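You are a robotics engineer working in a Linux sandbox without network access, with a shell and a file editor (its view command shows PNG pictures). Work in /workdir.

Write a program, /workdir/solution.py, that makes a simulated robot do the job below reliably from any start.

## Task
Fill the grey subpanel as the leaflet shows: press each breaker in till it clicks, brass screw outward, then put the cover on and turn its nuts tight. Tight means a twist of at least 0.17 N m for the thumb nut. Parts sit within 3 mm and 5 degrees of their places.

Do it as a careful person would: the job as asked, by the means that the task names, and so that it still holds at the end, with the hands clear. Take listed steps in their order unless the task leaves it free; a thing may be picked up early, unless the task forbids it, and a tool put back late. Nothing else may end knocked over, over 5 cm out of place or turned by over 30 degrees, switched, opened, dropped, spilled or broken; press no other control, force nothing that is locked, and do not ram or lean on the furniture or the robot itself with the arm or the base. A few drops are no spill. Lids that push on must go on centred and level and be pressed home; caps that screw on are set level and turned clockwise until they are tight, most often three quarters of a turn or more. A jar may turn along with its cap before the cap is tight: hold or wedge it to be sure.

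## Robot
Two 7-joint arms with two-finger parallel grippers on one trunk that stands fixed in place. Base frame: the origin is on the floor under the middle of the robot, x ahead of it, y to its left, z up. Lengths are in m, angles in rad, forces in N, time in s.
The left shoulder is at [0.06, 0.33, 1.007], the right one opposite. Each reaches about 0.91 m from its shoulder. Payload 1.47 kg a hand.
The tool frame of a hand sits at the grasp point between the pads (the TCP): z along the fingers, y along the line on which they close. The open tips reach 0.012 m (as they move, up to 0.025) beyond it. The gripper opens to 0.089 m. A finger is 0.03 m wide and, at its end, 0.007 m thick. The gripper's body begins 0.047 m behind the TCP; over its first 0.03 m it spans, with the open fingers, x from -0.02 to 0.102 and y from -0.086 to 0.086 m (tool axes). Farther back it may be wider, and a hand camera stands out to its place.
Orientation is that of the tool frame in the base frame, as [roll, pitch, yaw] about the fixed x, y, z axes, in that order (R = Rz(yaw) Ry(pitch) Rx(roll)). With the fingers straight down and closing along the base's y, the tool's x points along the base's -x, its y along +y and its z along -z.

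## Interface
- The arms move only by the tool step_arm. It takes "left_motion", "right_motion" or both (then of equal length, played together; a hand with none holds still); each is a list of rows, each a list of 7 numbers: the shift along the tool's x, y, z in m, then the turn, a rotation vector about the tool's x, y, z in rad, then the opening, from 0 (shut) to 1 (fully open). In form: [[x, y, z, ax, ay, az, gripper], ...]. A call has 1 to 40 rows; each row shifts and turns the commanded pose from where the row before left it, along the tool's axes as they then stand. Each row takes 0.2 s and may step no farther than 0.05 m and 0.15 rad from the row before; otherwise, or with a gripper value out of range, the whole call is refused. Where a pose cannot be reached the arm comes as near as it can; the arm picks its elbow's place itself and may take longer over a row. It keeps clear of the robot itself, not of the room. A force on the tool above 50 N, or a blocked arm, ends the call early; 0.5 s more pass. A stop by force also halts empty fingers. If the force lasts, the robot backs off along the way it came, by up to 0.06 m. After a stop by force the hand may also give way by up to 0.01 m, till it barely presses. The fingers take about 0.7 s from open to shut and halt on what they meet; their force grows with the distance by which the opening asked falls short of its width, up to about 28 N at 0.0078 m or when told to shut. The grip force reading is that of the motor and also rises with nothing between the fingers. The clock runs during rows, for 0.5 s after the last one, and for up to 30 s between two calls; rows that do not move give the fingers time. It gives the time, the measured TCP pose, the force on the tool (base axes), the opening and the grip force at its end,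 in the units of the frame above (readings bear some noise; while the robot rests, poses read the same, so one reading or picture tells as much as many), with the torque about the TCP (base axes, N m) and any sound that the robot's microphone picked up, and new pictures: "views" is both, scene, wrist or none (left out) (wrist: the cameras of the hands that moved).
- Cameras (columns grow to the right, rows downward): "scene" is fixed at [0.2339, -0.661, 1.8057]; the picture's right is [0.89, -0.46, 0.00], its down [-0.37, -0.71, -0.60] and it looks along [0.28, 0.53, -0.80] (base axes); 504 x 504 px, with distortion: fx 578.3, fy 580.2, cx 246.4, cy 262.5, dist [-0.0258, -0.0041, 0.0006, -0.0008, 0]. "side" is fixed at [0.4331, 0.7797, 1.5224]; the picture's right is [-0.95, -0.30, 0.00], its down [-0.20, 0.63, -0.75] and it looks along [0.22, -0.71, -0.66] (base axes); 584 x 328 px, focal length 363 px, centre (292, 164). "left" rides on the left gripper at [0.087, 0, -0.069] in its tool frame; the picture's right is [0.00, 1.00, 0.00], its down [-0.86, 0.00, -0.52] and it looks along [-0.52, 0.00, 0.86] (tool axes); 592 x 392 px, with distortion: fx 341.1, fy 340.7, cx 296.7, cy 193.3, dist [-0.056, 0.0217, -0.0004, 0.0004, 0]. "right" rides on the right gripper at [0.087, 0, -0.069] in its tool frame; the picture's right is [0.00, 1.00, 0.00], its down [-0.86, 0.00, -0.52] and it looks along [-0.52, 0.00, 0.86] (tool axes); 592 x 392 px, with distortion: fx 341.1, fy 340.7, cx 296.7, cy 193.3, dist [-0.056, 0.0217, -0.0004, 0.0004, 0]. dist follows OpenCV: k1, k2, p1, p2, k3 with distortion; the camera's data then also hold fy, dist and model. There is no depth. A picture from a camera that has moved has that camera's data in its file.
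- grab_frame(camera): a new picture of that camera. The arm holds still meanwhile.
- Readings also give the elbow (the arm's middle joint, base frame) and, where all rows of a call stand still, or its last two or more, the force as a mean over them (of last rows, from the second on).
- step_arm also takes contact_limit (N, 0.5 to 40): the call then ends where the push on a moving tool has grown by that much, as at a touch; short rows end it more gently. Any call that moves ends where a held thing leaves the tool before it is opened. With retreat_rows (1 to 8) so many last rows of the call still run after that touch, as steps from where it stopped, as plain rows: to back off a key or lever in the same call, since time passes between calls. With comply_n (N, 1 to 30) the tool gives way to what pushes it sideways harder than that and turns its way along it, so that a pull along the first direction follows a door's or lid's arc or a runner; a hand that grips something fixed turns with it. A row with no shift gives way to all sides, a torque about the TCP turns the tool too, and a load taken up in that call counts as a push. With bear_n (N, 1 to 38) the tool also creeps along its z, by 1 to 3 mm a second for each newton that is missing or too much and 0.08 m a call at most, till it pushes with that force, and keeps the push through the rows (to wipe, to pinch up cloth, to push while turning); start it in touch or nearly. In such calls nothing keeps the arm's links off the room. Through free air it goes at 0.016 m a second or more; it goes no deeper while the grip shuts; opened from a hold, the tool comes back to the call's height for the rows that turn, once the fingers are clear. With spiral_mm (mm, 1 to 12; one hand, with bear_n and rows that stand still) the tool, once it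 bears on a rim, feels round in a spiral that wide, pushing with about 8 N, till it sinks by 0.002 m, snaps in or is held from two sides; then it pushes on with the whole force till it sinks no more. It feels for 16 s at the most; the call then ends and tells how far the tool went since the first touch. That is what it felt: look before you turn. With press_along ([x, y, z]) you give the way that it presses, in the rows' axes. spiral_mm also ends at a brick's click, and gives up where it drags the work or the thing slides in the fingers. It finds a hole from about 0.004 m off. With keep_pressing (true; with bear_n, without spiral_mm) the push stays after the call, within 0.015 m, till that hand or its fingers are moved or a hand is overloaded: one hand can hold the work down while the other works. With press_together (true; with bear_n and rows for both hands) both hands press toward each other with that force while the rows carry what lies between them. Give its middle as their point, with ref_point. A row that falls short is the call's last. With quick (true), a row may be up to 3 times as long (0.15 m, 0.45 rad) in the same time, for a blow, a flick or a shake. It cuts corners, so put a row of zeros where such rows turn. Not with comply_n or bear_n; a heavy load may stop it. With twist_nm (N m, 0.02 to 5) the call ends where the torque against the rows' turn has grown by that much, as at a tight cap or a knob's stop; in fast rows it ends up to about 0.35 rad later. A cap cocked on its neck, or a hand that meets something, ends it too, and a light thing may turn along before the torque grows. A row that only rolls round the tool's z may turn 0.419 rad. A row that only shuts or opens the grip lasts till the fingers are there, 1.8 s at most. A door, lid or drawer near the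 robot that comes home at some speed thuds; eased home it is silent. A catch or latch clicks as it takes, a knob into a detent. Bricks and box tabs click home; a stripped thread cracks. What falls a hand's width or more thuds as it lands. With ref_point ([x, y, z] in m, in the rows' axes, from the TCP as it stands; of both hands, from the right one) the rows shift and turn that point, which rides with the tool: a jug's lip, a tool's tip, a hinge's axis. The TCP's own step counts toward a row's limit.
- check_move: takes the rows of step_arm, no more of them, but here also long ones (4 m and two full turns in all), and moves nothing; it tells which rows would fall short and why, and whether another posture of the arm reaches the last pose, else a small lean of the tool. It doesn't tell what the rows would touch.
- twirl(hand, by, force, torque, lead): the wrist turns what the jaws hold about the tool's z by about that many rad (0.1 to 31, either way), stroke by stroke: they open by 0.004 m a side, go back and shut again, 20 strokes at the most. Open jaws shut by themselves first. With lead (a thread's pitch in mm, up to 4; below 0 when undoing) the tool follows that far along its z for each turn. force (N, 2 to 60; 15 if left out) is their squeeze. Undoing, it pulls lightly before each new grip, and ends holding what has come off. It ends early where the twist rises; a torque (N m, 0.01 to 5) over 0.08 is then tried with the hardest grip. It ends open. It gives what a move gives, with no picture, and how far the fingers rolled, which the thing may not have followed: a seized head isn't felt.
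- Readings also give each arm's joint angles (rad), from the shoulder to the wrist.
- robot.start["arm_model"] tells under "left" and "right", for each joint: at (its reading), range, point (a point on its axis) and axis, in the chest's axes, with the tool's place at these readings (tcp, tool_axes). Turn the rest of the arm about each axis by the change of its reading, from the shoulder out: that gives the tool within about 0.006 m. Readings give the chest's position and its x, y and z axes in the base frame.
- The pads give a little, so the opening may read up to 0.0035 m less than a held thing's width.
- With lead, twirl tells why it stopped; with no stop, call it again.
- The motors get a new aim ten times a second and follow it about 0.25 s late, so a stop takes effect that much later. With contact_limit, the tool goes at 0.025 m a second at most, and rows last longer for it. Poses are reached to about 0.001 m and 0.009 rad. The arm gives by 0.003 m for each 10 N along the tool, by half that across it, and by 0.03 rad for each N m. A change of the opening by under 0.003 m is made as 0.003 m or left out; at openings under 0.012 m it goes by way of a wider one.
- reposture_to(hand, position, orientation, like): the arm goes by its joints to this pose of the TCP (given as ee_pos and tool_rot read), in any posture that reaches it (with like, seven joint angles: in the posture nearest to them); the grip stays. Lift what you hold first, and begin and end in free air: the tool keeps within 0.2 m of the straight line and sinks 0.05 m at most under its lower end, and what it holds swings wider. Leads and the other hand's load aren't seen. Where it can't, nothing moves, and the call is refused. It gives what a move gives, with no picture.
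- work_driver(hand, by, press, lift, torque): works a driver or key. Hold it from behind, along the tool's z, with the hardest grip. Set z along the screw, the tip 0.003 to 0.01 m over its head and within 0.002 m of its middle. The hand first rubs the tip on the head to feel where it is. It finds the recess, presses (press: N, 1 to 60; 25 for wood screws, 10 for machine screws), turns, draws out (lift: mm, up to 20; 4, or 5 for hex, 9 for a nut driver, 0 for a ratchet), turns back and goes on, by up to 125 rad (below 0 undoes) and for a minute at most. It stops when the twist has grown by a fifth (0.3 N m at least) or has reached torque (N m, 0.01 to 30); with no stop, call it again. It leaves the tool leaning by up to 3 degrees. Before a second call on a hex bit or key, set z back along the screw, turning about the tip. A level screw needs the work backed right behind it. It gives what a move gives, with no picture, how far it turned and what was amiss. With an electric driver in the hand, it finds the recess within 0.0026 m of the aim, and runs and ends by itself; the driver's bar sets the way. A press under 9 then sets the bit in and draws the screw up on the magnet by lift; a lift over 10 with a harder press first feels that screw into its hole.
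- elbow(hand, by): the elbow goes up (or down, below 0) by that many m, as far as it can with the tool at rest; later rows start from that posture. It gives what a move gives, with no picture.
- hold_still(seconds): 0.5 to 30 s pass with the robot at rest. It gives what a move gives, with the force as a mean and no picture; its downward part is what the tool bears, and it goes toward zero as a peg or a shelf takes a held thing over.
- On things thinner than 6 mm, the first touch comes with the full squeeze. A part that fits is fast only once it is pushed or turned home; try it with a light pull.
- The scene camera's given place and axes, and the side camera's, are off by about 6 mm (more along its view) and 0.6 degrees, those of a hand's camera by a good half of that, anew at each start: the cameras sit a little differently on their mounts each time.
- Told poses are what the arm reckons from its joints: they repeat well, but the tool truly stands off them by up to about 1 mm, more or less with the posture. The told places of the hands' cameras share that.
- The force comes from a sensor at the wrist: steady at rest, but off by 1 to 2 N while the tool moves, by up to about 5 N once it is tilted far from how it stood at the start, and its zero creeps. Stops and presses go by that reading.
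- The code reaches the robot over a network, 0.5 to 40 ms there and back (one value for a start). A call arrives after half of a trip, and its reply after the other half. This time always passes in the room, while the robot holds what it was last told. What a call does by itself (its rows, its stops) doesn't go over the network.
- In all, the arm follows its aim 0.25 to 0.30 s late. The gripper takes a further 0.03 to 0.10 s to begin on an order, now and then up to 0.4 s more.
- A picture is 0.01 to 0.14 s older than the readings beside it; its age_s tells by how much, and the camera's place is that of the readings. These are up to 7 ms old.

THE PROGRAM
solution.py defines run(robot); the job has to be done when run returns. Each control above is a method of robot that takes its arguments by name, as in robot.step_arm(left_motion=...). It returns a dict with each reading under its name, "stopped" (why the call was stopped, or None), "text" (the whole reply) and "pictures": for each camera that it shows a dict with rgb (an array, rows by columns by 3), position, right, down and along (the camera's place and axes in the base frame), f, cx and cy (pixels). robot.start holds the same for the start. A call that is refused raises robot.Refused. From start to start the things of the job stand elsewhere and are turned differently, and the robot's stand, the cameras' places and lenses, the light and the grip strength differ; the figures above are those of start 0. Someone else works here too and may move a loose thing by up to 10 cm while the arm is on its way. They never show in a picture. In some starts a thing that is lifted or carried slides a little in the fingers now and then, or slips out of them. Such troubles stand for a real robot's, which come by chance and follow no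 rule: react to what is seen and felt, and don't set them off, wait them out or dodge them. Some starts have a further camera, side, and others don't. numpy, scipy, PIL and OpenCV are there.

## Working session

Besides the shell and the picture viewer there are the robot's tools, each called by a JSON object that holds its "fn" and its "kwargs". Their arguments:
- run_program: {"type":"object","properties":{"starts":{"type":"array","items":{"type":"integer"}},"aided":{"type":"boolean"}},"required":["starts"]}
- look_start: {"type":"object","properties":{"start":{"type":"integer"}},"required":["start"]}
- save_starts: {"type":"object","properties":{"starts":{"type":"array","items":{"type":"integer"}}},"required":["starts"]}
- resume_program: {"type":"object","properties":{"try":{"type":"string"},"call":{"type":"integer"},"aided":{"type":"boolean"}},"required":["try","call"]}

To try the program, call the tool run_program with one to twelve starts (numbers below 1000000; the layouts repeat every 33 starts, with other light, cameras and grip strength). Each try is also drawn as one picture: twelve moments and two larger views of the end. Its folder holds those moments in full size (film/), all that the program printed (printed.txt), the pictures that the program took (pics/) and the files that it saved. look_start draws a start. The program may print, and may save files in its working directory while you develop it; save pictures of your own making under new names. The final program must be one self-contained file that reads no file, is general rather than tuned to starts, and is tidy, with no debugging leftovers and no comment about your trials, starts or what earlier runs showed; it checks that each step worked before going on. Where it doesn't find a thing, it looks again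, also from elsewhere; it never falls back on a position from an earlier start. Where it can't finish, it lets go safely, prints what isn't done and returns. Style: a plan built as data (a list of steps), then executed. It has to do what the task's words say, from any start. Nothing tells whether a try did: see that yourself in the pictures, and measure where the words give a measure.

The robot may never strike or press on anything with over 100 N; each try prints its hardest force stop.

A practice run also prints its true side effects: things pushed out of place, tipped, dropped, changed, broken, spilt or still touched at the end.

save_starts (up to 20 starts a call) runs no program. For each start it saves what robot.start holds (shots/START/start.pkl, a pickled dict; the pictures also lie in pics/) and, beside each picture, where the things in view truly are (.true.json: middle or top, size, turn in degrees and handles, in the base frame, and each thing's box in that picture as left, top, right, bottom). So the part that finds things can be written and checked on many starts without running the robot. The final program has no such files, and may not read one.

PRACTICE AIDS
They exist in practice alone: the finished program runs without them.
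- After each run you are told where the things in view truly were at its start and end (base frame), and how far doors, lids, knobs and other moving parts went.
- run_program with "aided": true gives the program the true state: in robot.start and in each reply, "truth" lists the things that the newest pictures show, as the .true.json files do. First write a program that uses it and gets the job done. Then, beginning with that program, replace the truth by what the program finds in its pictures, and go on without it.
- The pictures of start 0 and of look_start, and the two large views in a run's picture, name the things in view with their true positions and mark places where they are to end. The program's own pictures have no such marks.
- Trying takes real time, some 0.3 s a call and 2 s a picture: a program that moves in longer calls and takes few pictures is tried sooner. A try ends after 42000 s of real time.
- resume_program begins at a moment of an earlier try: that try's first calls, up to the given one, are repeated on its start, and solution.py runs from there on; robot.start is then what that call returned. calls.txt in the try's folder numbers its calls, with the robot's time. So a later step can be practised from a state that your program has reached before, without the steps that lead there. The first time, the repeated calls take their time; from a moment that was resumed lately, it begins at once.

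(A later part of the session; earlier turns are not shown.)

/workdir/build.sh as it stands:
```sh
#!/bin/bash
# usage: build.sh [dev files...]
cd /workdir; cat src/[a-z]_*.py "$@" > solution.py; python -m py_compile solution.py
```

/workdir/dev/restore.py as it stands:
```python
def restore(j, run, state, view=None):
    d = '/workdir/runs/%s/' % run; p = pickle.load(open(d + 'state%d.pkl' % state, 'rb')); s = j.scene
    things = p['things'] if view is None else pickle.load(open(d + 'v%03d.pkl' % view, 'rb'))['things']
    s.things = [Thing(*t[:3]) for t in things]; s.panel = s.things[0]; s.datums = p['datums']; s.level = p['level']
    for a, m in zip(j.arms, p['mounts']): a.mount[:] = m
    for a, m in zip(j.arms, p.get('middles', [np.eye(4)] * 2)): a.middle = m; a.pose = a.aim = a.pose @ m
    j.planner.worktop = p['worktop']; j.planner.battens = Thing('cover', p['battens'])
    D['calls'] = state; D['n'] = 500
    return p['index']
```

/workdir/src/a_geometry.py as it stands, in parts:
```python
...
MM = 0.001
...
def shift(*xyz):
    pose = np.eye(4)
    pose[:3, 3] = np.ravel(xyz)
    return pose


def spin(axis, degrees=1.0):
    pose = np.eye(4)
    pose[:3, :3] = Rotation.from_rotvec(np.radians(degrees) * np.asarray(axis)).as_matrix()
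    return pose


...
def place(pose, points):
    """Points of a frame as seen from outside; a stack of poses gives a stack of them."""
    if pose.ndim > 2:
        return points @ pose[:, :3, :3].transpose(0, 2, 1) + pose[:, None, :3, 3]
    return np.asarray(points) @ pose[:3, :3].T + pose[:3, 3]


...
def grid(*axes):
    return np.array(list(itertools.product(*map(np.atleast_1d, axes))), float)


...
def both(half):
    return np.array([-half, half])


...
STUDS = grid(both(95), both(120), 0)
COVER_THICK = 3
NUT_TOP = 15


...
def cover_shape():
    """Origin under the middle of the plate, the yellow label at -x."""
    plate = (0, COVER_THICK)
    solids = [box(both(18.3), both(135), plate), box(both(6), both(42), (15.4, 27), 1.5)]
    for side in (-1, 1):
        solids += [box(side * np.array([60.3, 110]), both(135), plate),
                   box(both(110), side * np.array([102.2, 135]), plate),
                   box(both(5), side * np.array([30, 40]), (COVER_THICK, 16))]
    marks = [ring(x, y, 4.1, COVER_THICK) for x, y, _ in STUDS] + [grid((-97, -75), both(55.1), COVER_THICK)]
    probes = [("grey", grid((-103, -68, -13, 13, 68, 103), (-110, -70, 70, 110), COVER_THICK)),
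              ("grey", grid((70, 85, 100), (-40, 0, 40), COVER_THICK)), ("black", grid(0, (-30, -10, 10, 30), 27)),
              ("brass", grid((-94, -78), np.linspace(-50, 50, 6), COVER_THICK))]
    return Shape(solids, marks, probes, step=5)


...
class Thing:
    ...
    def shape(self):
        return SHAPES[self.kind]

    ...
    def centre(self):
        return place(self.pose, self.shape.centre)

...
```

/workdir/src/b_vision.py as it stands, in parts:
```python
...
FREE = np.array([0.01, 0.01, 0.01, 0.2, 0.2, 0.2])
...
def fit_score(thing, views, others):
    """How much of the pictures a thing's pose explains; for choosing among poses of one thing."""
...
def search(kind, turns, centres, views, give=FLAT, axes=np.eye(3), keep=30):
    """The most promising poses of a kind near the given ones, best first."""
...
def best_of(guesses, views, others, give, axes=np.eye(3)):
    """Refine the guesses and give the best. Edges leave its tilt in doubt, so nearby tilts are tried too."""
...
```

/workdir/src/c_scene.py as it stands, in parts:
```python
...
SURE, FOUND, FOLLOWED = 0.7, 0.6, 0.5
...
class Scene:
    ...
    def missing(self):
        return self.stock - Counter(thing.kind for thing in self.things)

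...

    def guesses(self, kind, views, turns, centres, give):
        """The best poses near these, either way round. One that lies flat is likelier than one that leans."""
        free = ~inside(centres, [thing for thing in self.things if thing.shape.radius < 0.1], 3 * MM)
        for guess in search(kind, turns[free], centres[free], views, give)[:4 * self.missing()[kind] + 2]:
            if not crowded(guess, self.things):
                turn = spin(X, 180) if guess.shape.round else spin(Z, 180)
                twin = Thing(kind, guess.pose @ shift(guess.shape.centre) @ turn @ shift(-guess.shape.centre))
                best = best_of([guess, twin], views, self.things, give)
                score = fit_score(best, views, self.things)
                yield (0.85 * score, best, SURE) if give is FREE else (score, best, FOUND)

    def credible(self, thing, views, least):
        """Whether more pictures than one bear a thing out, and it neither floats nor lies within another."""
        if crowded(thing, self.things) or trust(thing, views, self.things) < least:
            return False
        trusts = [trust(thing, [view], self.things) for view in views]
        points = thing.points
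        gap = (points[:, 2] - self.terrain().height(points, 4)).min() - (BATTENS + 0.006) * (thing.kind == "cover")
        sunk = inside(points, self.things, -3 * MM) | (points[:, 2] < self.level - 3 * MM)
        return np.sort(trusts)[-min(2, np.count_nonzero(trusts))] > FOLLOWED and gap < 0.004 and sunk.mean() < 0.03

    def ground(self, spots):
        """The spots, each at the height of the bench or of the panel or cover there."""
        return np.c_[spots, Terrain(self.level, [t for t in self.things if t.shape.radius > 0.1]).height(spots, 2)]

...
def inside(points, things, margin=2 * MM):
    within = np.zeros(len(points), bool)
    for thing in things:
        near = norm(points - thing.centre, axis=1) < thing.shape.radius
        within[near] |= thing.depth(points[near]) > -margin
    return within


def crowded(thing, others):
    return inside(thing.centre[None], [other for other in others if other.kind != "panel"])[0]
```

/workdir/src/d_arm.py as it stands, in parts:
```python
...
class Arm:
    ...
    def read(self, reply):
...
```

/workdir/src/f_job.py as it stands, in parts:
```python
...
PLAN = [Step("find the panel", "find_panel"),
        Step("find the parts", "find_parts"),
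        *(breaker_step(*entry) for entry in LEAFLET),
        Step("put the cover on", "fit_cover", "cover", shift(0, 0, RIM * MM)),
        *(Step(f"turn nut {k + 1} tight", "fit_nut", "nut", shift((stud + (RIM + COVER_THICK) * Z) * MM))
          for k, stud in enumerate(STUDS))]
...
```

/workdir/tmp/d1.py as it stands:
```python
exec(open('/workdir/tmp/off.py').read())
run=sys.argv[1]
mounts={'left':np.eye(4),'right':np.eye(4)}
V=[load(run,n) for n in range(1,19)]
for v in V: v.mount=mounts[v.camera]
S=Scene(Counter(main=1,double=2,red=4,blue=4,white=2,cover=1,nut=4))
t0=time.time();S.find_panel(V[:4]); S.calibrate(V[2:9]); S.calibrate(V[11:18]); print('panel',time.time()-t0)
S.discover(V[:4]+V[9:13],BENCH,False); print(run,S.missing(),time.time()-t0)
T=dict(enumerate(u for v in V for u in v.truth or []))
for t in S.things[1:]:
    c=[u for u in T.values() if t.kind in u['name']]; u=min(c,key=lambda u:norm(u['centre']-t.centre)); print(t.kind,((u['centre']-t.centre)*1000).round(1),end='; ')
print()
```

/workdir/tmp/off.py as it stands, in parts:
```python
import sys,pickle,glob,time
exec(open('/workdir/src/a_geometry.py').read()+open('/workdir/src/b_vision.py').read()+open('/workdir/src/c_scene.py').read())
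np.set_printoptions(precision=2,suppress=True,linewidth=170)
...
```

View /workdir/tmp/a.png

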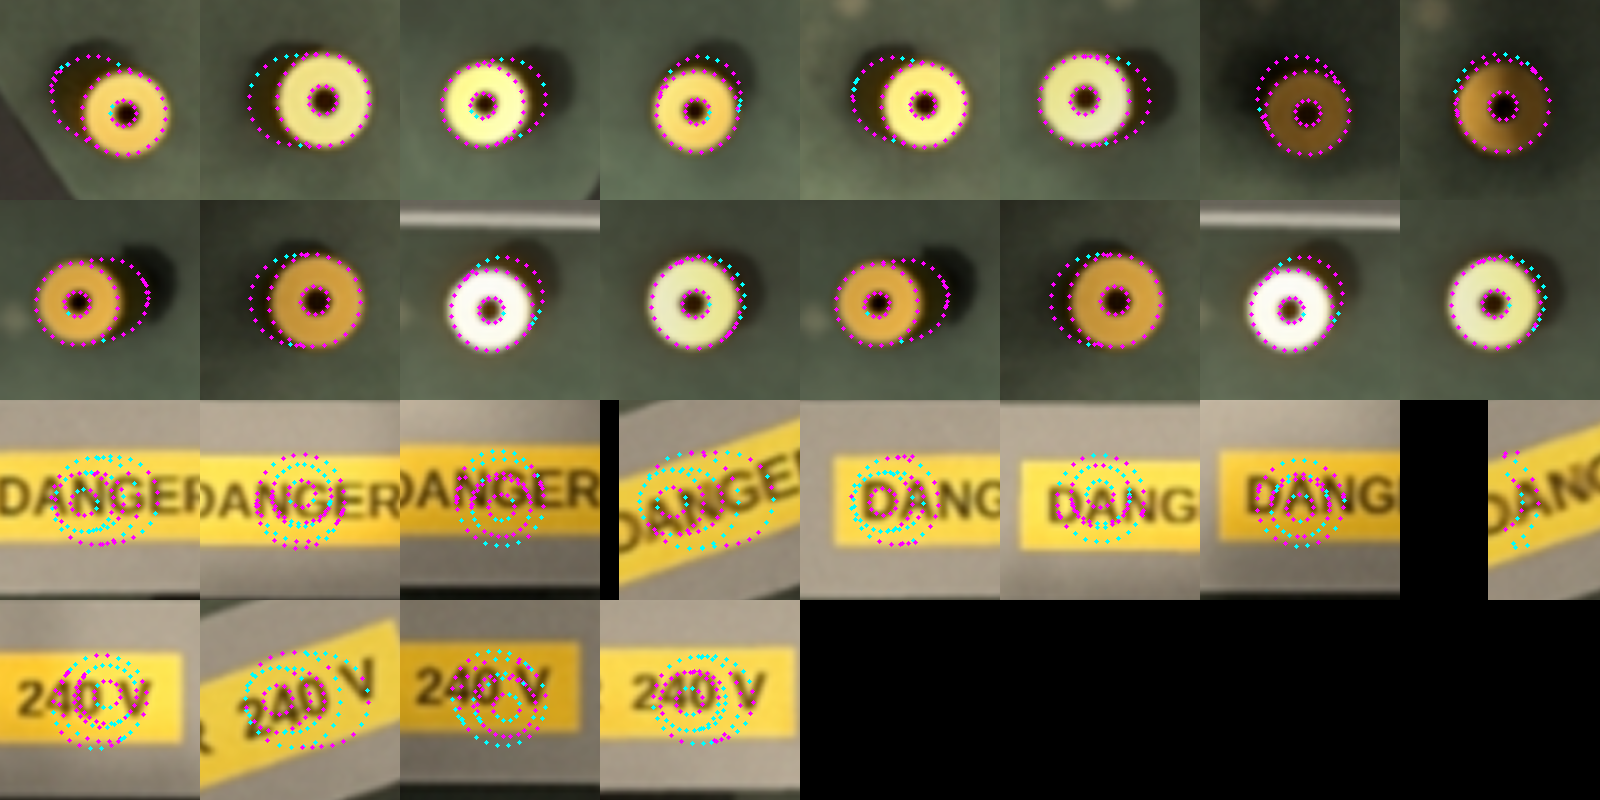

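```bash
cd /workdir && python - <<'E'
import re
p='src/c_scene.py'; s=open(p).read()
old=s[s.index('    def guesses(self'):s.index('    def credible(')]
new='''    def guesses(self, kind, views, turns, centres, give):
        """The best poses near these, either way round, each with its score and the trust that it needs.

        One that lies flat is likelier than one that leans. The label's lettering mimics edges, so it is searched apart.
        """
        free = ~inside(centres, [thing for thing in self.things if thing.shape.radius < 0.1], 3 * MM)
        for zone in (free & ~self.over_label(centres), free & self.over_label(centres)):
            for guess in search(kind, turns[zone], centres[zone], views, give)[:4 * self.missing()[kind] + 2]:
                if crowded(guess, self.things):
                    continue
                turn = spin(X, 180) if guess.shape.round else spin(Z, 180)
                twin = Thing(kind, guess.pose @ shift(guess.shape.centre) @ turn @ shift(-guess.shape.centre))
                best = best_of([guess, twin], views, self.things, give)
                least = SURE if give is FREE or self.over_label(best.centre[None])[0] else FOUND
                yield fit_score(best, views, self.things) * (0.85 if give is FREE else 1), best, least

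    def over_label(self, points):
        within = np.zeros(len(points), bool)
        for cover in (thing for thing in self.things if thing.kind == "cover"):
            local = place(inv(cover.pose), points)[:, :2] / MM
            within |= ((local > LABEL.min(0)[:2] - 14) & (local < LABEL.max(0)[:2] + 14)).all(1)
        return within

'''
s=s.replace(old,new); open(p,'w').write(s)
p='src/a_geometry.py'; s=open(p).read()
s=s.replace("COVER_THICK = 3\n","COVER_THICK = 3\nLABEL = grid((-97, -75), both(55.1), COVER_THICK)\n")
s=s.replace("+ [grid((-97, -75), both(55.1), COVER_THICK)]","+ [LABEL]")
open(p,'w').write(s)
E
(python tmp/d1.py 020_start200 > tmp/o1 2>&1 & python tmp/d1.py 020_start202 > tmp/o2 2>&1; wait); cat tmp/o1 tmp/o2; cat dev/x1.py
```

```text
panel 45.85165762901306
020_start200 Counter() 167.13901448249817
main [0.5 0.6 0.2]; double [0.9 0.9 0.4]; double [1. 1. 0.]; red [0.3 0.1 0.1]; red [0.6 0.  0.3]; red [-0.  -0.   0.6]; red [0.2 0.2 0.7]; blue [-0.1  0.5  0.6]; blue [0.8 0.8 0.7]; blue [ 0.7 -0.4  0.1]; blue [ 0.7 -0.   0. ]; white [0.1 0.4 0.3]; white [ 0.3 -0.1 -0.1]; cover [0.6 0.8 0.6]; nut [ 0.7  0.4 -0.1]; nut [11.1 52.3 -0.3]; nut [-14.9  55.3   0.5]; nut [-0.   0.3 -0.2]; 
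panel 46.423819065093994
020_start202 Counter() 163.48620414733887
main [ 1.1  0.  -0.6]; double [ 0.6  0.4 -0.5]; double [ 0.6 -0.2 -1. ]; red [1.1 0.6 1.2]; red [ 1.2 -0.5  1. ]; red [ 0.3 -0.4  0.5]; red [ 0.4 -0.8  0.2]; blue [ 1.  -0.6  0.5]; blue [ 0.4 -0.3  0.8]; blue [ 0.7 -0.7  0.7]; blue [ 0.7 -0.4  0.9]; white [ 1.3 -0.6  0.6]; white [ 1.  -0.1  1.1]; cover [ 0.8 -0.2 -0.1]; nut [  1.7 121.2  -1. ]; nut [ 0.6  0.6 -0.9]; nut [-14.6  51.4  -0.1]; nut [-0.1  0.4 -0.6]; 
def prepare(j):
    i = restore(j, '020_start200', 37, 55); j.arm = j.arms[1]; a = j.arm; a.opening = 0
    old = a.follow
    def f(poses, still=0, **o):
        r = old(poses, still, **o); L('     F', a.force, 'lag', (a.pose - a.aim)[:3, 3] * 1000, 'z %.1f' % (a.pose[2, 3] * 1000), 'q', np.degrees(D['last']['right_joint angles']).round(), r or ''); return r
    a.follow = f
    g = a.robot.grab_frame(camera='right'); L(sorted(g))
    o = a.robot.step_arm(right_motion=a.rows([a.aim]), views='wrist'); L(list(o['pictures']))
    D['step'] = PLAN[i]
    try: j.fit_breaker(PLAN[i])
    except Setback as e: L(e)
    a.follow([], bear_n=10, still=10); a.follow([], bear_n=38, still=40); a.aim = a.pose; a.follow([], still=2)
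    a.move(up(a.pose, 0.08))
    for turn, lean in ROUND_PANEL + [(-60, 5), (60, 5), (0, 52)]:
        a.follow = old
        bearing = np.degrees(np.arctan2(*(j.scene.panel.pose[:3, 3] - a.shoulder)[1::-1])); pose = leaning(bearing + turn * a.side, lean)
        pose = a.within_reach(shift(j.scene.panel.pose[:3, 3] - place(pose, CAMERA + .25 * GAZE)) @ pose, .02)
        a.follow(a.route(a.aim, pose)); out = []
        for k in range(14):
            g = a.robot.grab_frame(camera='right'); out.append((g['clock'], *g['pictures']['right']['position'])); time.sleep(0.08)
        out = np.array(out); L(turn, lean, ' '.join('%.2f:%.1f' % (o[0] - out[0, 0], norm(o[1:] - out[-1, 1:]) * 1000) for o in out))
    return []
```

```bash
cd /workdir && cat > dev/x2.py <<'E'
def prepare(j):
    i = restore(j, '020_start202', 838)
    a = j.arms[1]; m = shift(0, -0.3 * MM, 0); a.middle = m; a.pose = a.aim = a.pose @ m
    return PLAN[i:]
E
./build.sh dev/log.py dev/restore.py dev/x2.py
```

```text
(no output)
```

{"fn": "resume_program", "kwargs": {"try": "020_start202", "call": 838, "aided": true}}

```text
start 202: the program ran to its end; ended at 1942 s after 531 calls; force stops 0; side effects: none; picture: runs/022_start202/film.png
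truly, at the start (base frame, m): main breaker middle [0.606, 0.3, 0.776], turned -92.0 degrees; red breaker middle [0.734, -0.304, 0.775], turned -87.0 degrees; red breaker middle [0.711, -0.419, 0.775], turned -106.0 degrees; blue breaker middle [0.812, -0.229, 0.775], turned -70.0 degrees; white breaker middle [0.723, -0.352, 0.775], turned -84.0 degrees; blue breaker middle [0.708, -0.224, 0.775], turned -89.0 degrees; blue breaker middle [0.611, -0.32, 0.775], turned -82.0 degrees; blue breaker middle [0.601, -0.41, 0.775], turned -91.0 degrees; red breaker middle [0.6, -0.207, 0.775], turned -78.0 degrees; double breaker middle [0.58, 0.194, 0.776], turned -99.0 degrees; white breaker middle [0.595, -0.365, 0.775], turned -90.0 degrees; red breaker middle [0.564, -0.259, 0.775], turned -92.0 degrees; double breaker middle [0.568, 0.379, 0.776], turned -103.0 degrees; panel cover middle [0.77, 0.302, 0.767], turned -90.0 degrees; thumb nut middle [0.559, 0.074, 0.747], turned -123.0 degrees; thumb nut middle [0.554, 0.003, 0.747], turned -74.0 degrees
truly, at the end (base frame, m): main breaker middle [0.676, 0.056, 0.786], turned -90.0 degrees; red breaker middle [0.755, 0.043, 0.786], turned 90.0 degrees; red breaker middle [0.754, -0.058, 0.786], turned 90.0 degrees; blue breaker middle [0.675, -0.084, 0.786], turned -90.0 degrees; white breaker middle [0.675, -0.058, 0.786], turned -90.0 degrees; blue breaker middle [0.675, -0.033, 0.786], turned -90.0 degrees; blue breaker middle [0.755, 0.069, 0.786], turned 90.0 degrees; blue breaker middle [0.675, -0.109, 0.786], turned -90.0 degrees; red breaker middle [0.676, 0.018, 0.786], turned -90.0 degrees; double breaker middle [0.755, 0.005, 0.786], turned 90.0 degrees; white breaker middle [0.754, -0.033, 0.786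], turned 90.0 degrees; red breaker middle [0.675, -0.008, 0.786], turned -90.0 degrees; double breaker middle [0.754, -0.097, 0.786], turned 90.0 degrees; panel cover middle [0.715, -0.021, 0.816], turned -90.0 degrees; thumb nut middle [0.62, 0.1, 0.813], turned -126.0 degrees; thumb nut middle [0.81, -0.14, 0.813], turned -112.0 degrees
undone 0
```

```bash
cd /workdir; cut -c1-200 runs/022_start202/log.txt
```

```text
    0 c838 STEP turn nut 1 tight real 1086
  972 c841   v501 panel [-0.5  0.4  0.8 -0.  -0.   0.1] e0.74
  972 c841   cover at [ 0.5 -0.5 62.5  0.  -0.  -0.1] e0.98
  979 c843  HOP nut [ 551.8 -117.4  748.2] tilt 0 right final c0.6 w22/36 lean 25>25 wind 9>-5 slack 288>237
  984 c845   touch free [0.3 0.  0.4] F [ 0.5 -0.5  0.2]  q [ 127  -49 -104  129  -82   36   45]
  985 c846   v502 follow flat nut ok [  0.1   0.2   0.    0.   -0.  -16.4] e0.98 c0.92 s0.22  truth[  2.1 120.2  -1.2] tilt 0
  989 c847   touch free [-0.7 -0.6 -1. ] F [ 0.4 -0.4  0. ]  q [ 134  -54 -114  127  -94   33   53]
  999 c857   v503 held nut [-0.1  0.1 -0.   0.   0.  -0. ] e0.97 c0.73 s0.15 tilt 0.1 truth[ -65.2  142.9 -100.2] tilt 0
  999 c857   v503 panel [-0.5  0.1  0.8 -0.1 -0.1  0.1] e1.00
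 1004 c859   touch free [ 0.7  0.3 -0.2] F [ 0.2 -0.5 -0.2] seat[  0.7   0.3  15.8   0.   -0.1 164.9] q [ 134  -47 -108  117  -79   42   55]
 1005 c860   v504 held nut [-0.   0.2 -0.  -0.   0.  -0. ] e0.94 c0.76 s0.15 tilt 0.1 truth[-65.5 142.3 -81.3] tilt 0
 1005 c860   v504 panel [-0.5  0.2  1.  -0.1 -0.1  0. ] e0.00
 1014 c868   touch HIT [ 0.6  0.1 13.2] F [ 0.7 -0.6  0.2] seat[  0.6   0.1   7.2   0.1  -0.2 165. ] q [ 135  -48 -109  117  -80   41   56]
 1018 c871   caught True [5.1, -2.9, 0.9]
 1018 c871   let go seat [  0.6   0.2   7.1  -0.2  -0.3 165. ] F [ 2.8 -0.2 -0.3]
 1020 c874   v505 panel [-0.6 -0.   0.8 -0.1 -0.1  0. ] e0.00
 1020 c874   v505 follow flat nut ok [  0.6  -0.2   0.   -0.   -0.  -37. ] e0.89 c0.84 s0.22 seat[  0.6   0.    6.8  -0.1   0.  -37. ] truth[-65.4 142.8 -72.2] tilt 0
 1029 c877   v506 panel [-0.8  0.1  1.  -0.1 -0.1  0.1] e1.00
 1039 c880   touch free [ 0.6 -0.4 -0.7] F [ 0.4 -0.4 -0.2]  q [144 -73 -97  89 -63  81 -71]
 1039 c880    twist -0.020 F [ 0.4 -0.4 -0.2] g 0.1 turn 106
 1051 c886    twist -0.020 F [ 0.3 -0.3 -0.4] g 0.1 turn 106
 1062 c891    twist -0.021 F [ 0.2 -0.6 -0.3] g 0.1 turn 106
 1074 c896    twist -0.019 F [ 0.4 -0.4 -0.3] g 0.0 turn 106
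 1085 c901    twist -0.020 F [ 0.2 -0.4  0.3] g 0.0 turn 106
 1096 c906    twist -0.009 F [ 0.4 -0.3 -0.1] g 0.1 turn 106
 1107 c910    twist -0.020 F [ 0.3 -0.6 -0.2] g 0.0 turn 106
 1118 c915    twist -0.021 F [ 0.2 -0.6  0.1] g 0.1 turn 106
 1130 c920    twist -0.010 F [ 0.5 -0.5 -0.2] g 0.0 turn 106
 1141 c924    twist -0.020 F [ 0.3 -0.7  0.1] g 0.0 turn 106
 1152 c929    twist -0.020 F [ 0.3 -0.4 -0.3] g 0.0 turn 106
 1158 c931    twist stop stopped in row 20 (r
 1163 c934    twist -0.021 F [ 0.1 -0.5  0. ] g 0.2 turn 106
 1165 c936    twist 0.020 F [ 3.1 -0.6  2. ] g 28.1 turn 102
 1166 c937    twist -0.001 F [2.7 0.3 1.6] g 27.8 turn 98
 1167 c938    twist 0.081 F [2.7 1.8 2.2] g 27.9 turn 95
 1168 c939    twist 0.131 F [2.8 1.6 1.9] g 27.9 turn 91
 1168 c940    twist 0.118 F [2.1 1.4 2.3] g 28.1 turn 87
 1170 c941    twist 0.230 F [5.3 2.1 0. ] g 27.9 turn 83
 1180 c945   v507 panel [-0.4  0.1  1.1 -0.  -0.1  0. ] e0.60
 1184 c948   touch HIT [ 0.4 -0.6  7.8] F [-0.4 -0.8  1.3]  q [ 137  -45 -113  115  -72   38   45]
 1184 c948   felt right -0.2
 1184 c948 STEP turn nut 2 tight real 1381
 1192 c951   v508 panel [-0.3  0.6  0.5  0.  -0.   0. ] e0.81
 1192 c951   cover at [ 0.5 -0.5 62.5 -0.  -0.  -0. ] e0.98
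 1199 c953  HOP nut [560.9  75.3 747.3] tilt 0 left final c0.6 w22/36 lean 25>25 wind 1>-16 slack 263>220
 1204 c955   touch free [-0.3 -0.   1. ] F [ 0.3  0.3 -0.2]  q [ 156  -27 -132  126  -58   18   44]
 1205 c956   v509 follow flat nut ok [  0.1  -0.2  -0.   -0.   -0.  -29.7] e0.90 c0.83 s0.22  truth[ 1.   0.9 -0.3] tilt 0
 1205 c956   v509 follow flat nut ok [ 0.1 -0.9  0.   0.  -0.   1.8] e1.00 c0.94 s0.22  truth[-13.7  51.3  -0.3] tilt 0
 1209 c957   touch free [-0.9 -0.3  1. ] F [ 0.2  0.5 -0.4]  q [ 157  -39 -134  122  -82   20   61]
 1215 c962   v510 held nut [ 0.2 -0.1 -0.   0.   0.   0. ] e0.94 c0.58 s0.15 tilt 0.3 truth[-0.2  1.4 -0.4] tilt 0
 1215 c962   v510 panel [-0.6 -1.3 -1.5 -0.1 -0.1 -0. ] e0.68
 1222 c966   touch free [ 0.4 -0.6  0.5] F [ 0.2  0.5 -0.5] seat[ 0.5 -0.6 16.5  0.1 -0.2 45.1] q [ 143  -41 -119  116  -61   29   26]
 1223 c967   v511 held nut [ 0.1 -0.1 -0.   0.   0.  -0. ] e0.89 c0.63 s0.15 tilt 0.2 truth[0.6 0.9 0.1] tilt 0
 1223 c967   v511 panel [-0.6 -1.2 -1.5 -0.1 -0.1 -0. ] e0.50
 1228 c969   touch HIT [ 0.7  0.2 12.6] F [0.3 0.3 0. ] seat[ 0.7  0.   6.6 -0.4  0.2 45.1] q [ 144  -42 -120  116  -62   28   27]
 1231 c972   caught True [2.4, -3.3, -1.0]
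 1231 c972   let go seat [ 0.6  0.   6.6 -0.4  0.2 45.2] F [0.5 0.9 0.1]
 1234 c975   v512 panel [-0.9 -1.2 -1.4 -0.1 -0.  -0. ] e0.82
 1234 c975   v512 follow flat nut ok [ 0.3 -0.1 -0.1 -0.  -0.  -6.5] e0.90 c0.83 s0.22 seat[ 0.5 -0.1  6.3  0.  -0.  -6.5] truth[0.8 1.3 0.1] tilt 0
 1242 c978   v513 panel [ 0.1 -0.8 -1.7 -0.1 -0.1 -0. ] e0.75
 1252 c981   touch free [-0.7 -0.6  0.1] F [ 0.3 -0.4  0.1]  q [ 65  50 -54  88  32  63  82]
 1253 c983    twist 0.022 F [ 0.6 -0.1  0.1] g 0.1 turn 103
 1265 c988    twist 0.032 F [ 0.7 -0.3  0. ] g 0.1 turn 102
 1276 c992    twist 0.033 F [ 0.7 -0.1  0.2] g 0.0 turn 102
 1289 c998    twist 0.032 F [1.  0.6 0.3] g 0.1 turn 102
 1301 c1003    twist 0.011 F [ 0.3  0.  -0.2] g 0.1 turn 102
 1312 c1007    twist 0.034 F [ 0.8 -0.3 -0.2] g 0.0 turn 103
 1324 c1012    twist 0.033 F [ 0.6 -0.3  0. ] g 0.1 turn 102
 1336 c1018    twist 0.022 F [ 0.5 -0.1  0. ] g 0.0 turn 103
 1349 c1023    twist 0.033 F [ 0.6 -0.4  0. ] g 0.1 turn 102
 1362 c1028    twist 0.022 F [ 0.5 -0.3 -0.1] g 0.2 turn 102
 1375 c1034    twist 0.032 F [ 0.6 -0.1 -0.3] g 0.0 turn 102
 1381 c1036    twist stop stopped in row 21 (l
 1386 c1039    twist 0.033 F [ 0.6 -0.3  0. ] g 0.0 turn 103
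 1388 c1041    twist 0.177 F [ 5.1 -1.   0. ] g 28.0 turn 99
 1389 c1042    twist 0.248 F [ 5.5 -0.2 -0.1] g 27.4 turn 96
 1390 c1043    twist 0.307 F [2.4 0.4 0.3] g 28.2 turn 91
 1396 c1047   v514 panel [ 0.3 -0.4  0.1 -0.1 -0.  -0.1] e0.83
 1400 c1050   touch HIT [-0.4 -0.2  6.8] F [0.5 0.5 0.1]  q [ 41  24 -18 117  17  17  -9]
 1400 c1050   felt left -1.2
 1400 c1050 STEP turn nut 3 tight real 1627
 1403 c1053   v515 panel [-0.2 -0.2  0.3 -0.   0.  -0.1] e0.94
 1403 c1053   cover at [ 0.4 -0.7 62.4 -0.   0.  -0.1] e0.96
 1410 c1055  HOP nut [554.2   2.6 747.7] tilt 0 right final c0.6 w22/36 lean 25>25 wind -1>-16 slack 230>50
 1416 c1057   touch free [-1.   0.7  0.4] F [ 0.4 -0.4  0.1]  q [ 158  -39 -122  117  -69   29   48]
 1416 c1058   v516 follow flat nut ok [-0.4  0.7 -0.   0.  -0.  23. ] e0.90 c0.86 s0.22  truth[ 0.2 -0.4 -0.7] tilt 0
 1420 c1059   touch free [-1.3  0.1  0.8] F [ 0.3 -0.6  0.2]  q [ 163  -47 -128  115  -82   28   57]
 1427 c1064   v517 held nut [-0.1  0.3 -0.  -0.   0.1  0. ] e0.92 c0.71 s0.15 tilt 0.3 truth[ 0.1 -1.5 -0.7] tilt 0
 1427 c1064   v517 panel [-0.4  1.3  0.6 -0.   0.   0.1] e0.71
 1436 c1069   touch free [ 0.6 -0.3 -0.9] F [ 0.1 -0.5  0.1] seat[  0.7  -0.3  15.2  -0.2  -0.2 150.1] q [ 169  -63 -131   65  -63   51   44]
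 1436 c1070   v518 held nut [ 0.3 -0.2 -0.1  0.   0.  -0. ] e0.97 c0.70 s0.15 tilt 0.2 truth[-0.1 -0.6 -0.4] tilt 0
 1436 c1070   v518 panel [-0.2  1.1  0.6 -0.   0.1  0.1] e0.74
 1443 c1075   touch HIT [ 0.5 -0.3 13.6] F [ 0.9 -0.5  1. ] seat[  0.4  -0.1   7.6   0.3  -0.2 150.1] q [ 169  -63 -131   64  -64   51   44]
 1446 c1078   caught True [4.5, -2.6, 0.8]
 1446 c1078   let go seat [  0.3  -0.1   7.6   0.3  -0.3 150.1] F [ 0.7 -0.8  0.6]
 1449 c1081   v519 panel [-0.2  0.9  0.4 -0.  -0.   0.1] e0.70
 1449 c1081   v519 follow flat nut ok [ 0.  -0.  -0.   0.  -0.  -9.2] e0.92 c0.85 s0.22 seat[ 0.1  0.1  6.5  0.   0.1 -9.2] truth[ 0.6 -0.8  0.4] tilt 0
 1458 c1084   v520 panel [-0.1  1.   0.8  0.   0.1  0.1] e0.73
 1469 c1087   touch free [0.1 0.3 0.2] F [ 0.4 -0.4  0.1]  q [ 165  -79 -111   45  -47   62  -46]
 1469 c1087    twist 0.042 F [ 0.4 -0.4  0.1] g 0.0 turn 60
 1478 c1092    twist 0.042 F [ 0.2 -0.8  0.1] g 0.1 turn 61
 1486 c1097    twist 0.042 F [ 0.5 -0.4  0.1] g 0.1 turn 60
 1495 c1102    twist 0.011 F [ 0.1 -0.2  0.1] g 0.2 turn 60
 1505 c1108    twist 0.031 F [ 0.3 -0.4  0.2] g 0.1 turn 60
 1514 c1114    twist 0.031 F [ 0.3 -0.4  0.1] g 0.0 turn 60
 1523 c1119    twist 0.042 F [ 0.4 -0.8  0. ] g 0.1 turn 61
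 1532 c1124    twist 0.031 F [ 0.2 -0.4  0.3] g 0.0 turn 61
 1541 c1129    twist 0.042 F [ 0.4 -0.5  0.4] g 0.1 turn 60
 1550 c1134    twist 0.031 F [ 0.2 -0.4  0.6] g 0.1 turn 61
 1559 c1139    twist 0.011 F [ 0.1 -0.3  0.5] g 0.1 turn 60
 1568 c1144    twist 0.032 F [ 0.3 -0.4  0.6] g 0.1 turn 61
 1577 c1149    twist 0.011 F [-0.1 -0.7  0.6] g 0.0 turn 60
 1586 c1154    twist 0.042 F [ 0.4 -0.4  0.5] g 0.0 turn 61
 1595 c1158    twist 0.011 F [0.3 0.1 0.1] g 0.0 turn 63
 1604 c1163    twist 0.042 F [ 0.5 -0.2  0.1] g 0.0 turn 61
 1613 c1167    twist 0.032 F [ 0.4 -0.3  0.1] g 0.2 turn 63
 1622 c1172    twist 0.032 F [ 0.4 -0.4  0.2] g 0.0 turn 60
 1630 c1176    twist 0.043 F [ 0.5 -0.5  0. ] g 0.0 turn 63
 1638 c1181    twist 0.011 F [ 0.1 -0.2  0. ] g 0.0 turn 61
 1647 c1186    twist 0.042 F [ 0.3 -0.5  0. ] g 0.0 turn 60
 1651 c1188    twist stop stopped in row 13 (r
 1655 c1191    twist 0.052 F [ 0.5 -0.4  0.2] g 0.1 turn 60
 1656 c1193    twist 0.058 F [-0.1  2.1  0.1] g 27.5 turn 56
 1658 c1194    twist 0.121 F [-2.7  0.9  0.1] g 28.1 turn 52
 1658 c1195    twist 0.243 F [-2.3  0.4  0.8] g 27.7 turn 48
 1660 c1196    twist 0.320 F [0.1 0.  0.4] g 28.5 turn 44
 1670 c1200   v521 panel [-0.4  1.   1.   0.   0.1  0.1] e0.72
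 1673 c1202   touch HIT [ 0.4 -0.3  8.2] F [ 0.5 -0.3  1.1]  q [162 -85 -90  58 -98  72  32]
 1673 c1202   felt right 0.2
 1673 c1202 STEP turn nut 4 tight real 1972
 1682 c1205   v522 panel [-0.6  0.4  0.8  0.  -0.   0.1] e0.82
 1682 c1205   cover at [ 0.5 -0.6 62.5 -0.   0.  -0.1] e0.98
 1688 c1207  HOP nut [567.7 -48.3 747.3] tilt 0 left final c0.6 w22/36 lean 25>25 wind 6>-9 slack 192>43
 1694 c1209   touch free [-2.3 -1.3  0.8] F [0.3 0.5 0.1]  q [ 47  28 -10 115   5  13   3]
 1694 c1210   v523 follow flat nut ok [ 0.6 -0.   0.1  0.  -0.   6.5] e0.90 c0.84 s0.22  truth[ 51.6 148.3  65.6] tilt 0
 1699 c1212   touch free [-0.9 -0.1  0.7] F [0.4 0.6 0. ]  q [ 44  35  -7 114   7   6   2]
 1707 c1218   v524 held nut [-0.3 -0.1  0.  -0.  -0.  -0. ] e0.86 c0.69 s0.15 tilt 0.5 truth[-188.9   -0.4  -35.1] tilt 0
 1707 c1218   v524 panel [ 0.5 -0.9  0.3 -0.   0.2  0. ] e0.71
 1717 c1226   touch free [-0.2 -0.3  0.2] F [ 0.2  0.6 -0.2] seat[-0.2 -0.2 16.2  0.2 -0.  44.7] q [ 20  54  -6  63  13  38 -16]
 1718 c1227   v525 held nut [ 0.2 -0.1 -0.  -0.  -0.1  0. ] e0.86 c0.73 s0.15 tilt 0.3 truth[-190.3    0.6  -17.6] tilt 0
 1718 c1227   v525 panel [ 0.7 -0.6  0.2  0.   0.2 -0. ] e0.66
 1723 c1230   touch HIT [-0.  -0.4 16.3] F [-0.2  0.6  0.2] seat[-0.1 -0.6 10.3 -0.3  0.2 44.6] q [ 19  55  -5  63  13  38 -16]
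 1726 c1233   caught True [1.6, -3.1, -1.2]
 1726 c1233   let go seat [-0.4 -0.7  9.4 -0.2  0.5 44.7] F [-1.5  2.  -1. ]
 1729 c1236   v526 panel [ 0.7 -0.8  0.2  0.   0.2 -0. ] e0.64
 1729 c1236   v526 follow flat nut ok [ 0.2 -0.2  0.1 -0.  -0.   1.8] e0.92 c0.77 s0.22 seat[ 0.2 -0.   6.6  0.   0.   1.8] truth[-190.7    0.4   -7.8] tilt 0
 1732 c1238   v527 panel [-0.5 -0.6  0.7  0.1  0.5 -0.2] e0.99
 1737 c1240   touch free [ 0.1 -0.1 -0.4] F [ 1.1 -0.2  0. ]  q [ 45  70 -46  53  12  48  59]
 1737 c1240    twist 0.075 F [ 1.1 -0.2  0. ] g 0.0 turn 61
 1745 c1245    twist 0.095 F [ 1.2 -0.4  0.2] g 0.0 turn 60
 1750 c1247    twist stop stopped in row 13 (l
 1753 c1249    twist 0.065 F [ 1.  -0.2  0.1] g 0.2 turn 60
 1755 c1251    twist 0.074 F [ 1.  -0.1  0.3] g 27.4 turn 56
 1756 c1252    twist 0.060 F [ 0.5  0.3 -0.1] g 27.8 turn 52
 1757 c1253    twist 0.055 F [-3.4  1.2  0.4] g 27.5 turn 48
 1758 c1254    twist 0.020 F [-3.1  2.3  0.7] g 28.0 turn 43
 1759 c1255    twist 0.036 F [-2.8  1.6  0.8] g 27.8 turn 38
 1760 c1256    twist 0.027 F [-1.8  1.8  0.9] g 27.8 turn 34
 1761 c1257    twist 0.025 F [-2.8  2.   0.6] g 28.3 turn 29
 1762 c1258    twist 0.016 F [-2.4  2.1  0.4] g 28.3 turn 24
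 1762 c1259    twist 0.005 F [-2.9  2.5  0.8] g 28.0 turn 19
 1764 c1260    twist -0.001 F [-2.4  2.1  1. ] g 27.5 turn 15
 1764 c1261    twist -0.047 F [-2.   3.   0.5] g 27.4 turn 10
 1765 c1262    twist -0.059 F [0.8 2.8 0. ] g 27.6 turn 5
 1766 c1263    twist -0.055 F [1.  3.6 0. ] g 27.3 turn -0
 1767 c1264    twist -0.042 F [1.2 3.1 0. ] g 27.4 turn -5
 1768 c1265    twist -0.045 F [1.7 3.4 0.2] g 28.0 turn -9
 1772 c1268    twist 0.065 F [ 1.1 -0.2  0.1] g 0.1 turn 60
 1780 c1272    twist 0.096 F [ 1.2 -0.5  0.1] g 0.0 turn 60
 1788 c1276    twist 0.073 F [ 0.9 -0.1 -0.2] g 0.0 turn 60
 1797 c1281    twist 0.065 F [ 1.1 -0.1  0.1] g 0.1 turn 61
 1804 c1285    twist 0.065 F [ 1.  -0.2 -0.1] g 0.0 turn 61
 1811 c1289    twist 0.064 F [ 0.8 -0.2 -0.2] g 0.0 turn 61
 1819 c1293    twist 0.097 F [ 1.2 -0.4 -0.3] g 0.1 turn 61
 1826 c1297    twist 0.065 F [ 0.9 -0.3 -0.3] g 0.0 turn 61
 1834 c1302    twist 0.075 F [ 0.9 -0.4  0.1] g 0.1 turn 61
 1841 c1306    twist 0.075 F [ 1.  -0.3 -0.2] g 0.0 turn 60
 1848 c1310    twist 0.064 F [ 0.9 -0.2  0.1] g 0.0 turn 60
 1857 c1316    twist 0.054 F [ 0.9 -0.2  0. ] g 0.1 turn 61
 1865 c1320    twist 0.054 F [ 0.9 -0.1 -0.1] g 0.2 turn 61
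 1872 c1325    twist 0.054 F [ 1.  -0.1 -0.1] g 0.0 turn 60
 1880 c1329    twist 0.076 F [ 1.2 -0.2 -0.1] g 0.0 turn 61
 1889 c1333    twist 0.065 F [ 1.1 -0.1  0. ] g 0.0 turn 60
 1897 c1338    twist 0.065 F [ 1.2 -0.1 -0.1] g 0.1 turn 60
 1904 c1342    twist 0.054 F [1.1 0.  0. ] g 0.1 turn 60
 1909 c1344    twist stop stopped in row 13 (l
 1912 c1346    twist 0.053 F [1.1 0.  0. ] g 0.1 turn 60
 1914 c1348    twist 0.180 F [ 2.2 -0.7  0.1] g 27.7 turn 56
 1916 c1349    twist 0.196 F [ 1.7 -0.3 -0.3] g 28.0 turn 52
 1917 c1350    twist 0.244 F [ 0.8 -0.3 -0.1] g 27.7 turn 48
 1918 c1351    twist 0.163 F [ 1.5  1.6 -1.8] g 28.0 turn 43
 1919 c1352    twist 0.145 F [ 0.7  2.4 -2.4] g 27.9 turn 38
 1920 c1353    twist 0.104 F [ 1.   2.7 -3. ] g 27.7 turn 34
 1921 c1354    twist 0.076 F [ 0.1  3.9 -2.1] g 28.0 turn 29
 1922 c1355    twist 0.095 F [ 0.   4.  -2.1] g 27.9 turn 25
 1923 c1356    twist 0.004 F [ 0.5  3.9 -1.3] g 27.7 turn 19
 1924 c1357    twist 0.073 F [-0.2  4.2 -1.6] g 27.9 turn 15
 1925 c1358    twist 0.182 F [-0.1  4.3 -2. ] g 28.0 turn 10
 1926 c1359    twist 0.214 F [-0.3  4.1 -1.7] g 28.3 turn 5
 1927 c1360    twist 0.175 F [ 0.   4.2 -0.5] g 27.7 turn 0
 1928 c1361    twist 0.064 F [ 1.   4.6 -1. ] g 27.7 turn -4
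 1929 c1362    twist 0.033 F [-0.1  5.3 -0.4] g 27.9 turn -10
 1934 c1366   v528 panel [ 0.5 -0.5  0.2 -0.1  0.2 -0. ] e0.69
 1937 c1368   touch HIT [-0.1  0.6  7.3] F [0.2 0.4 0.5]  q [ 32  58 -26  62  35  39 -20]
 1937 c1368   felt left -0.7
 1942 c1369 END [] 0 drift [0.2 0.6 1. ] real 2338
```

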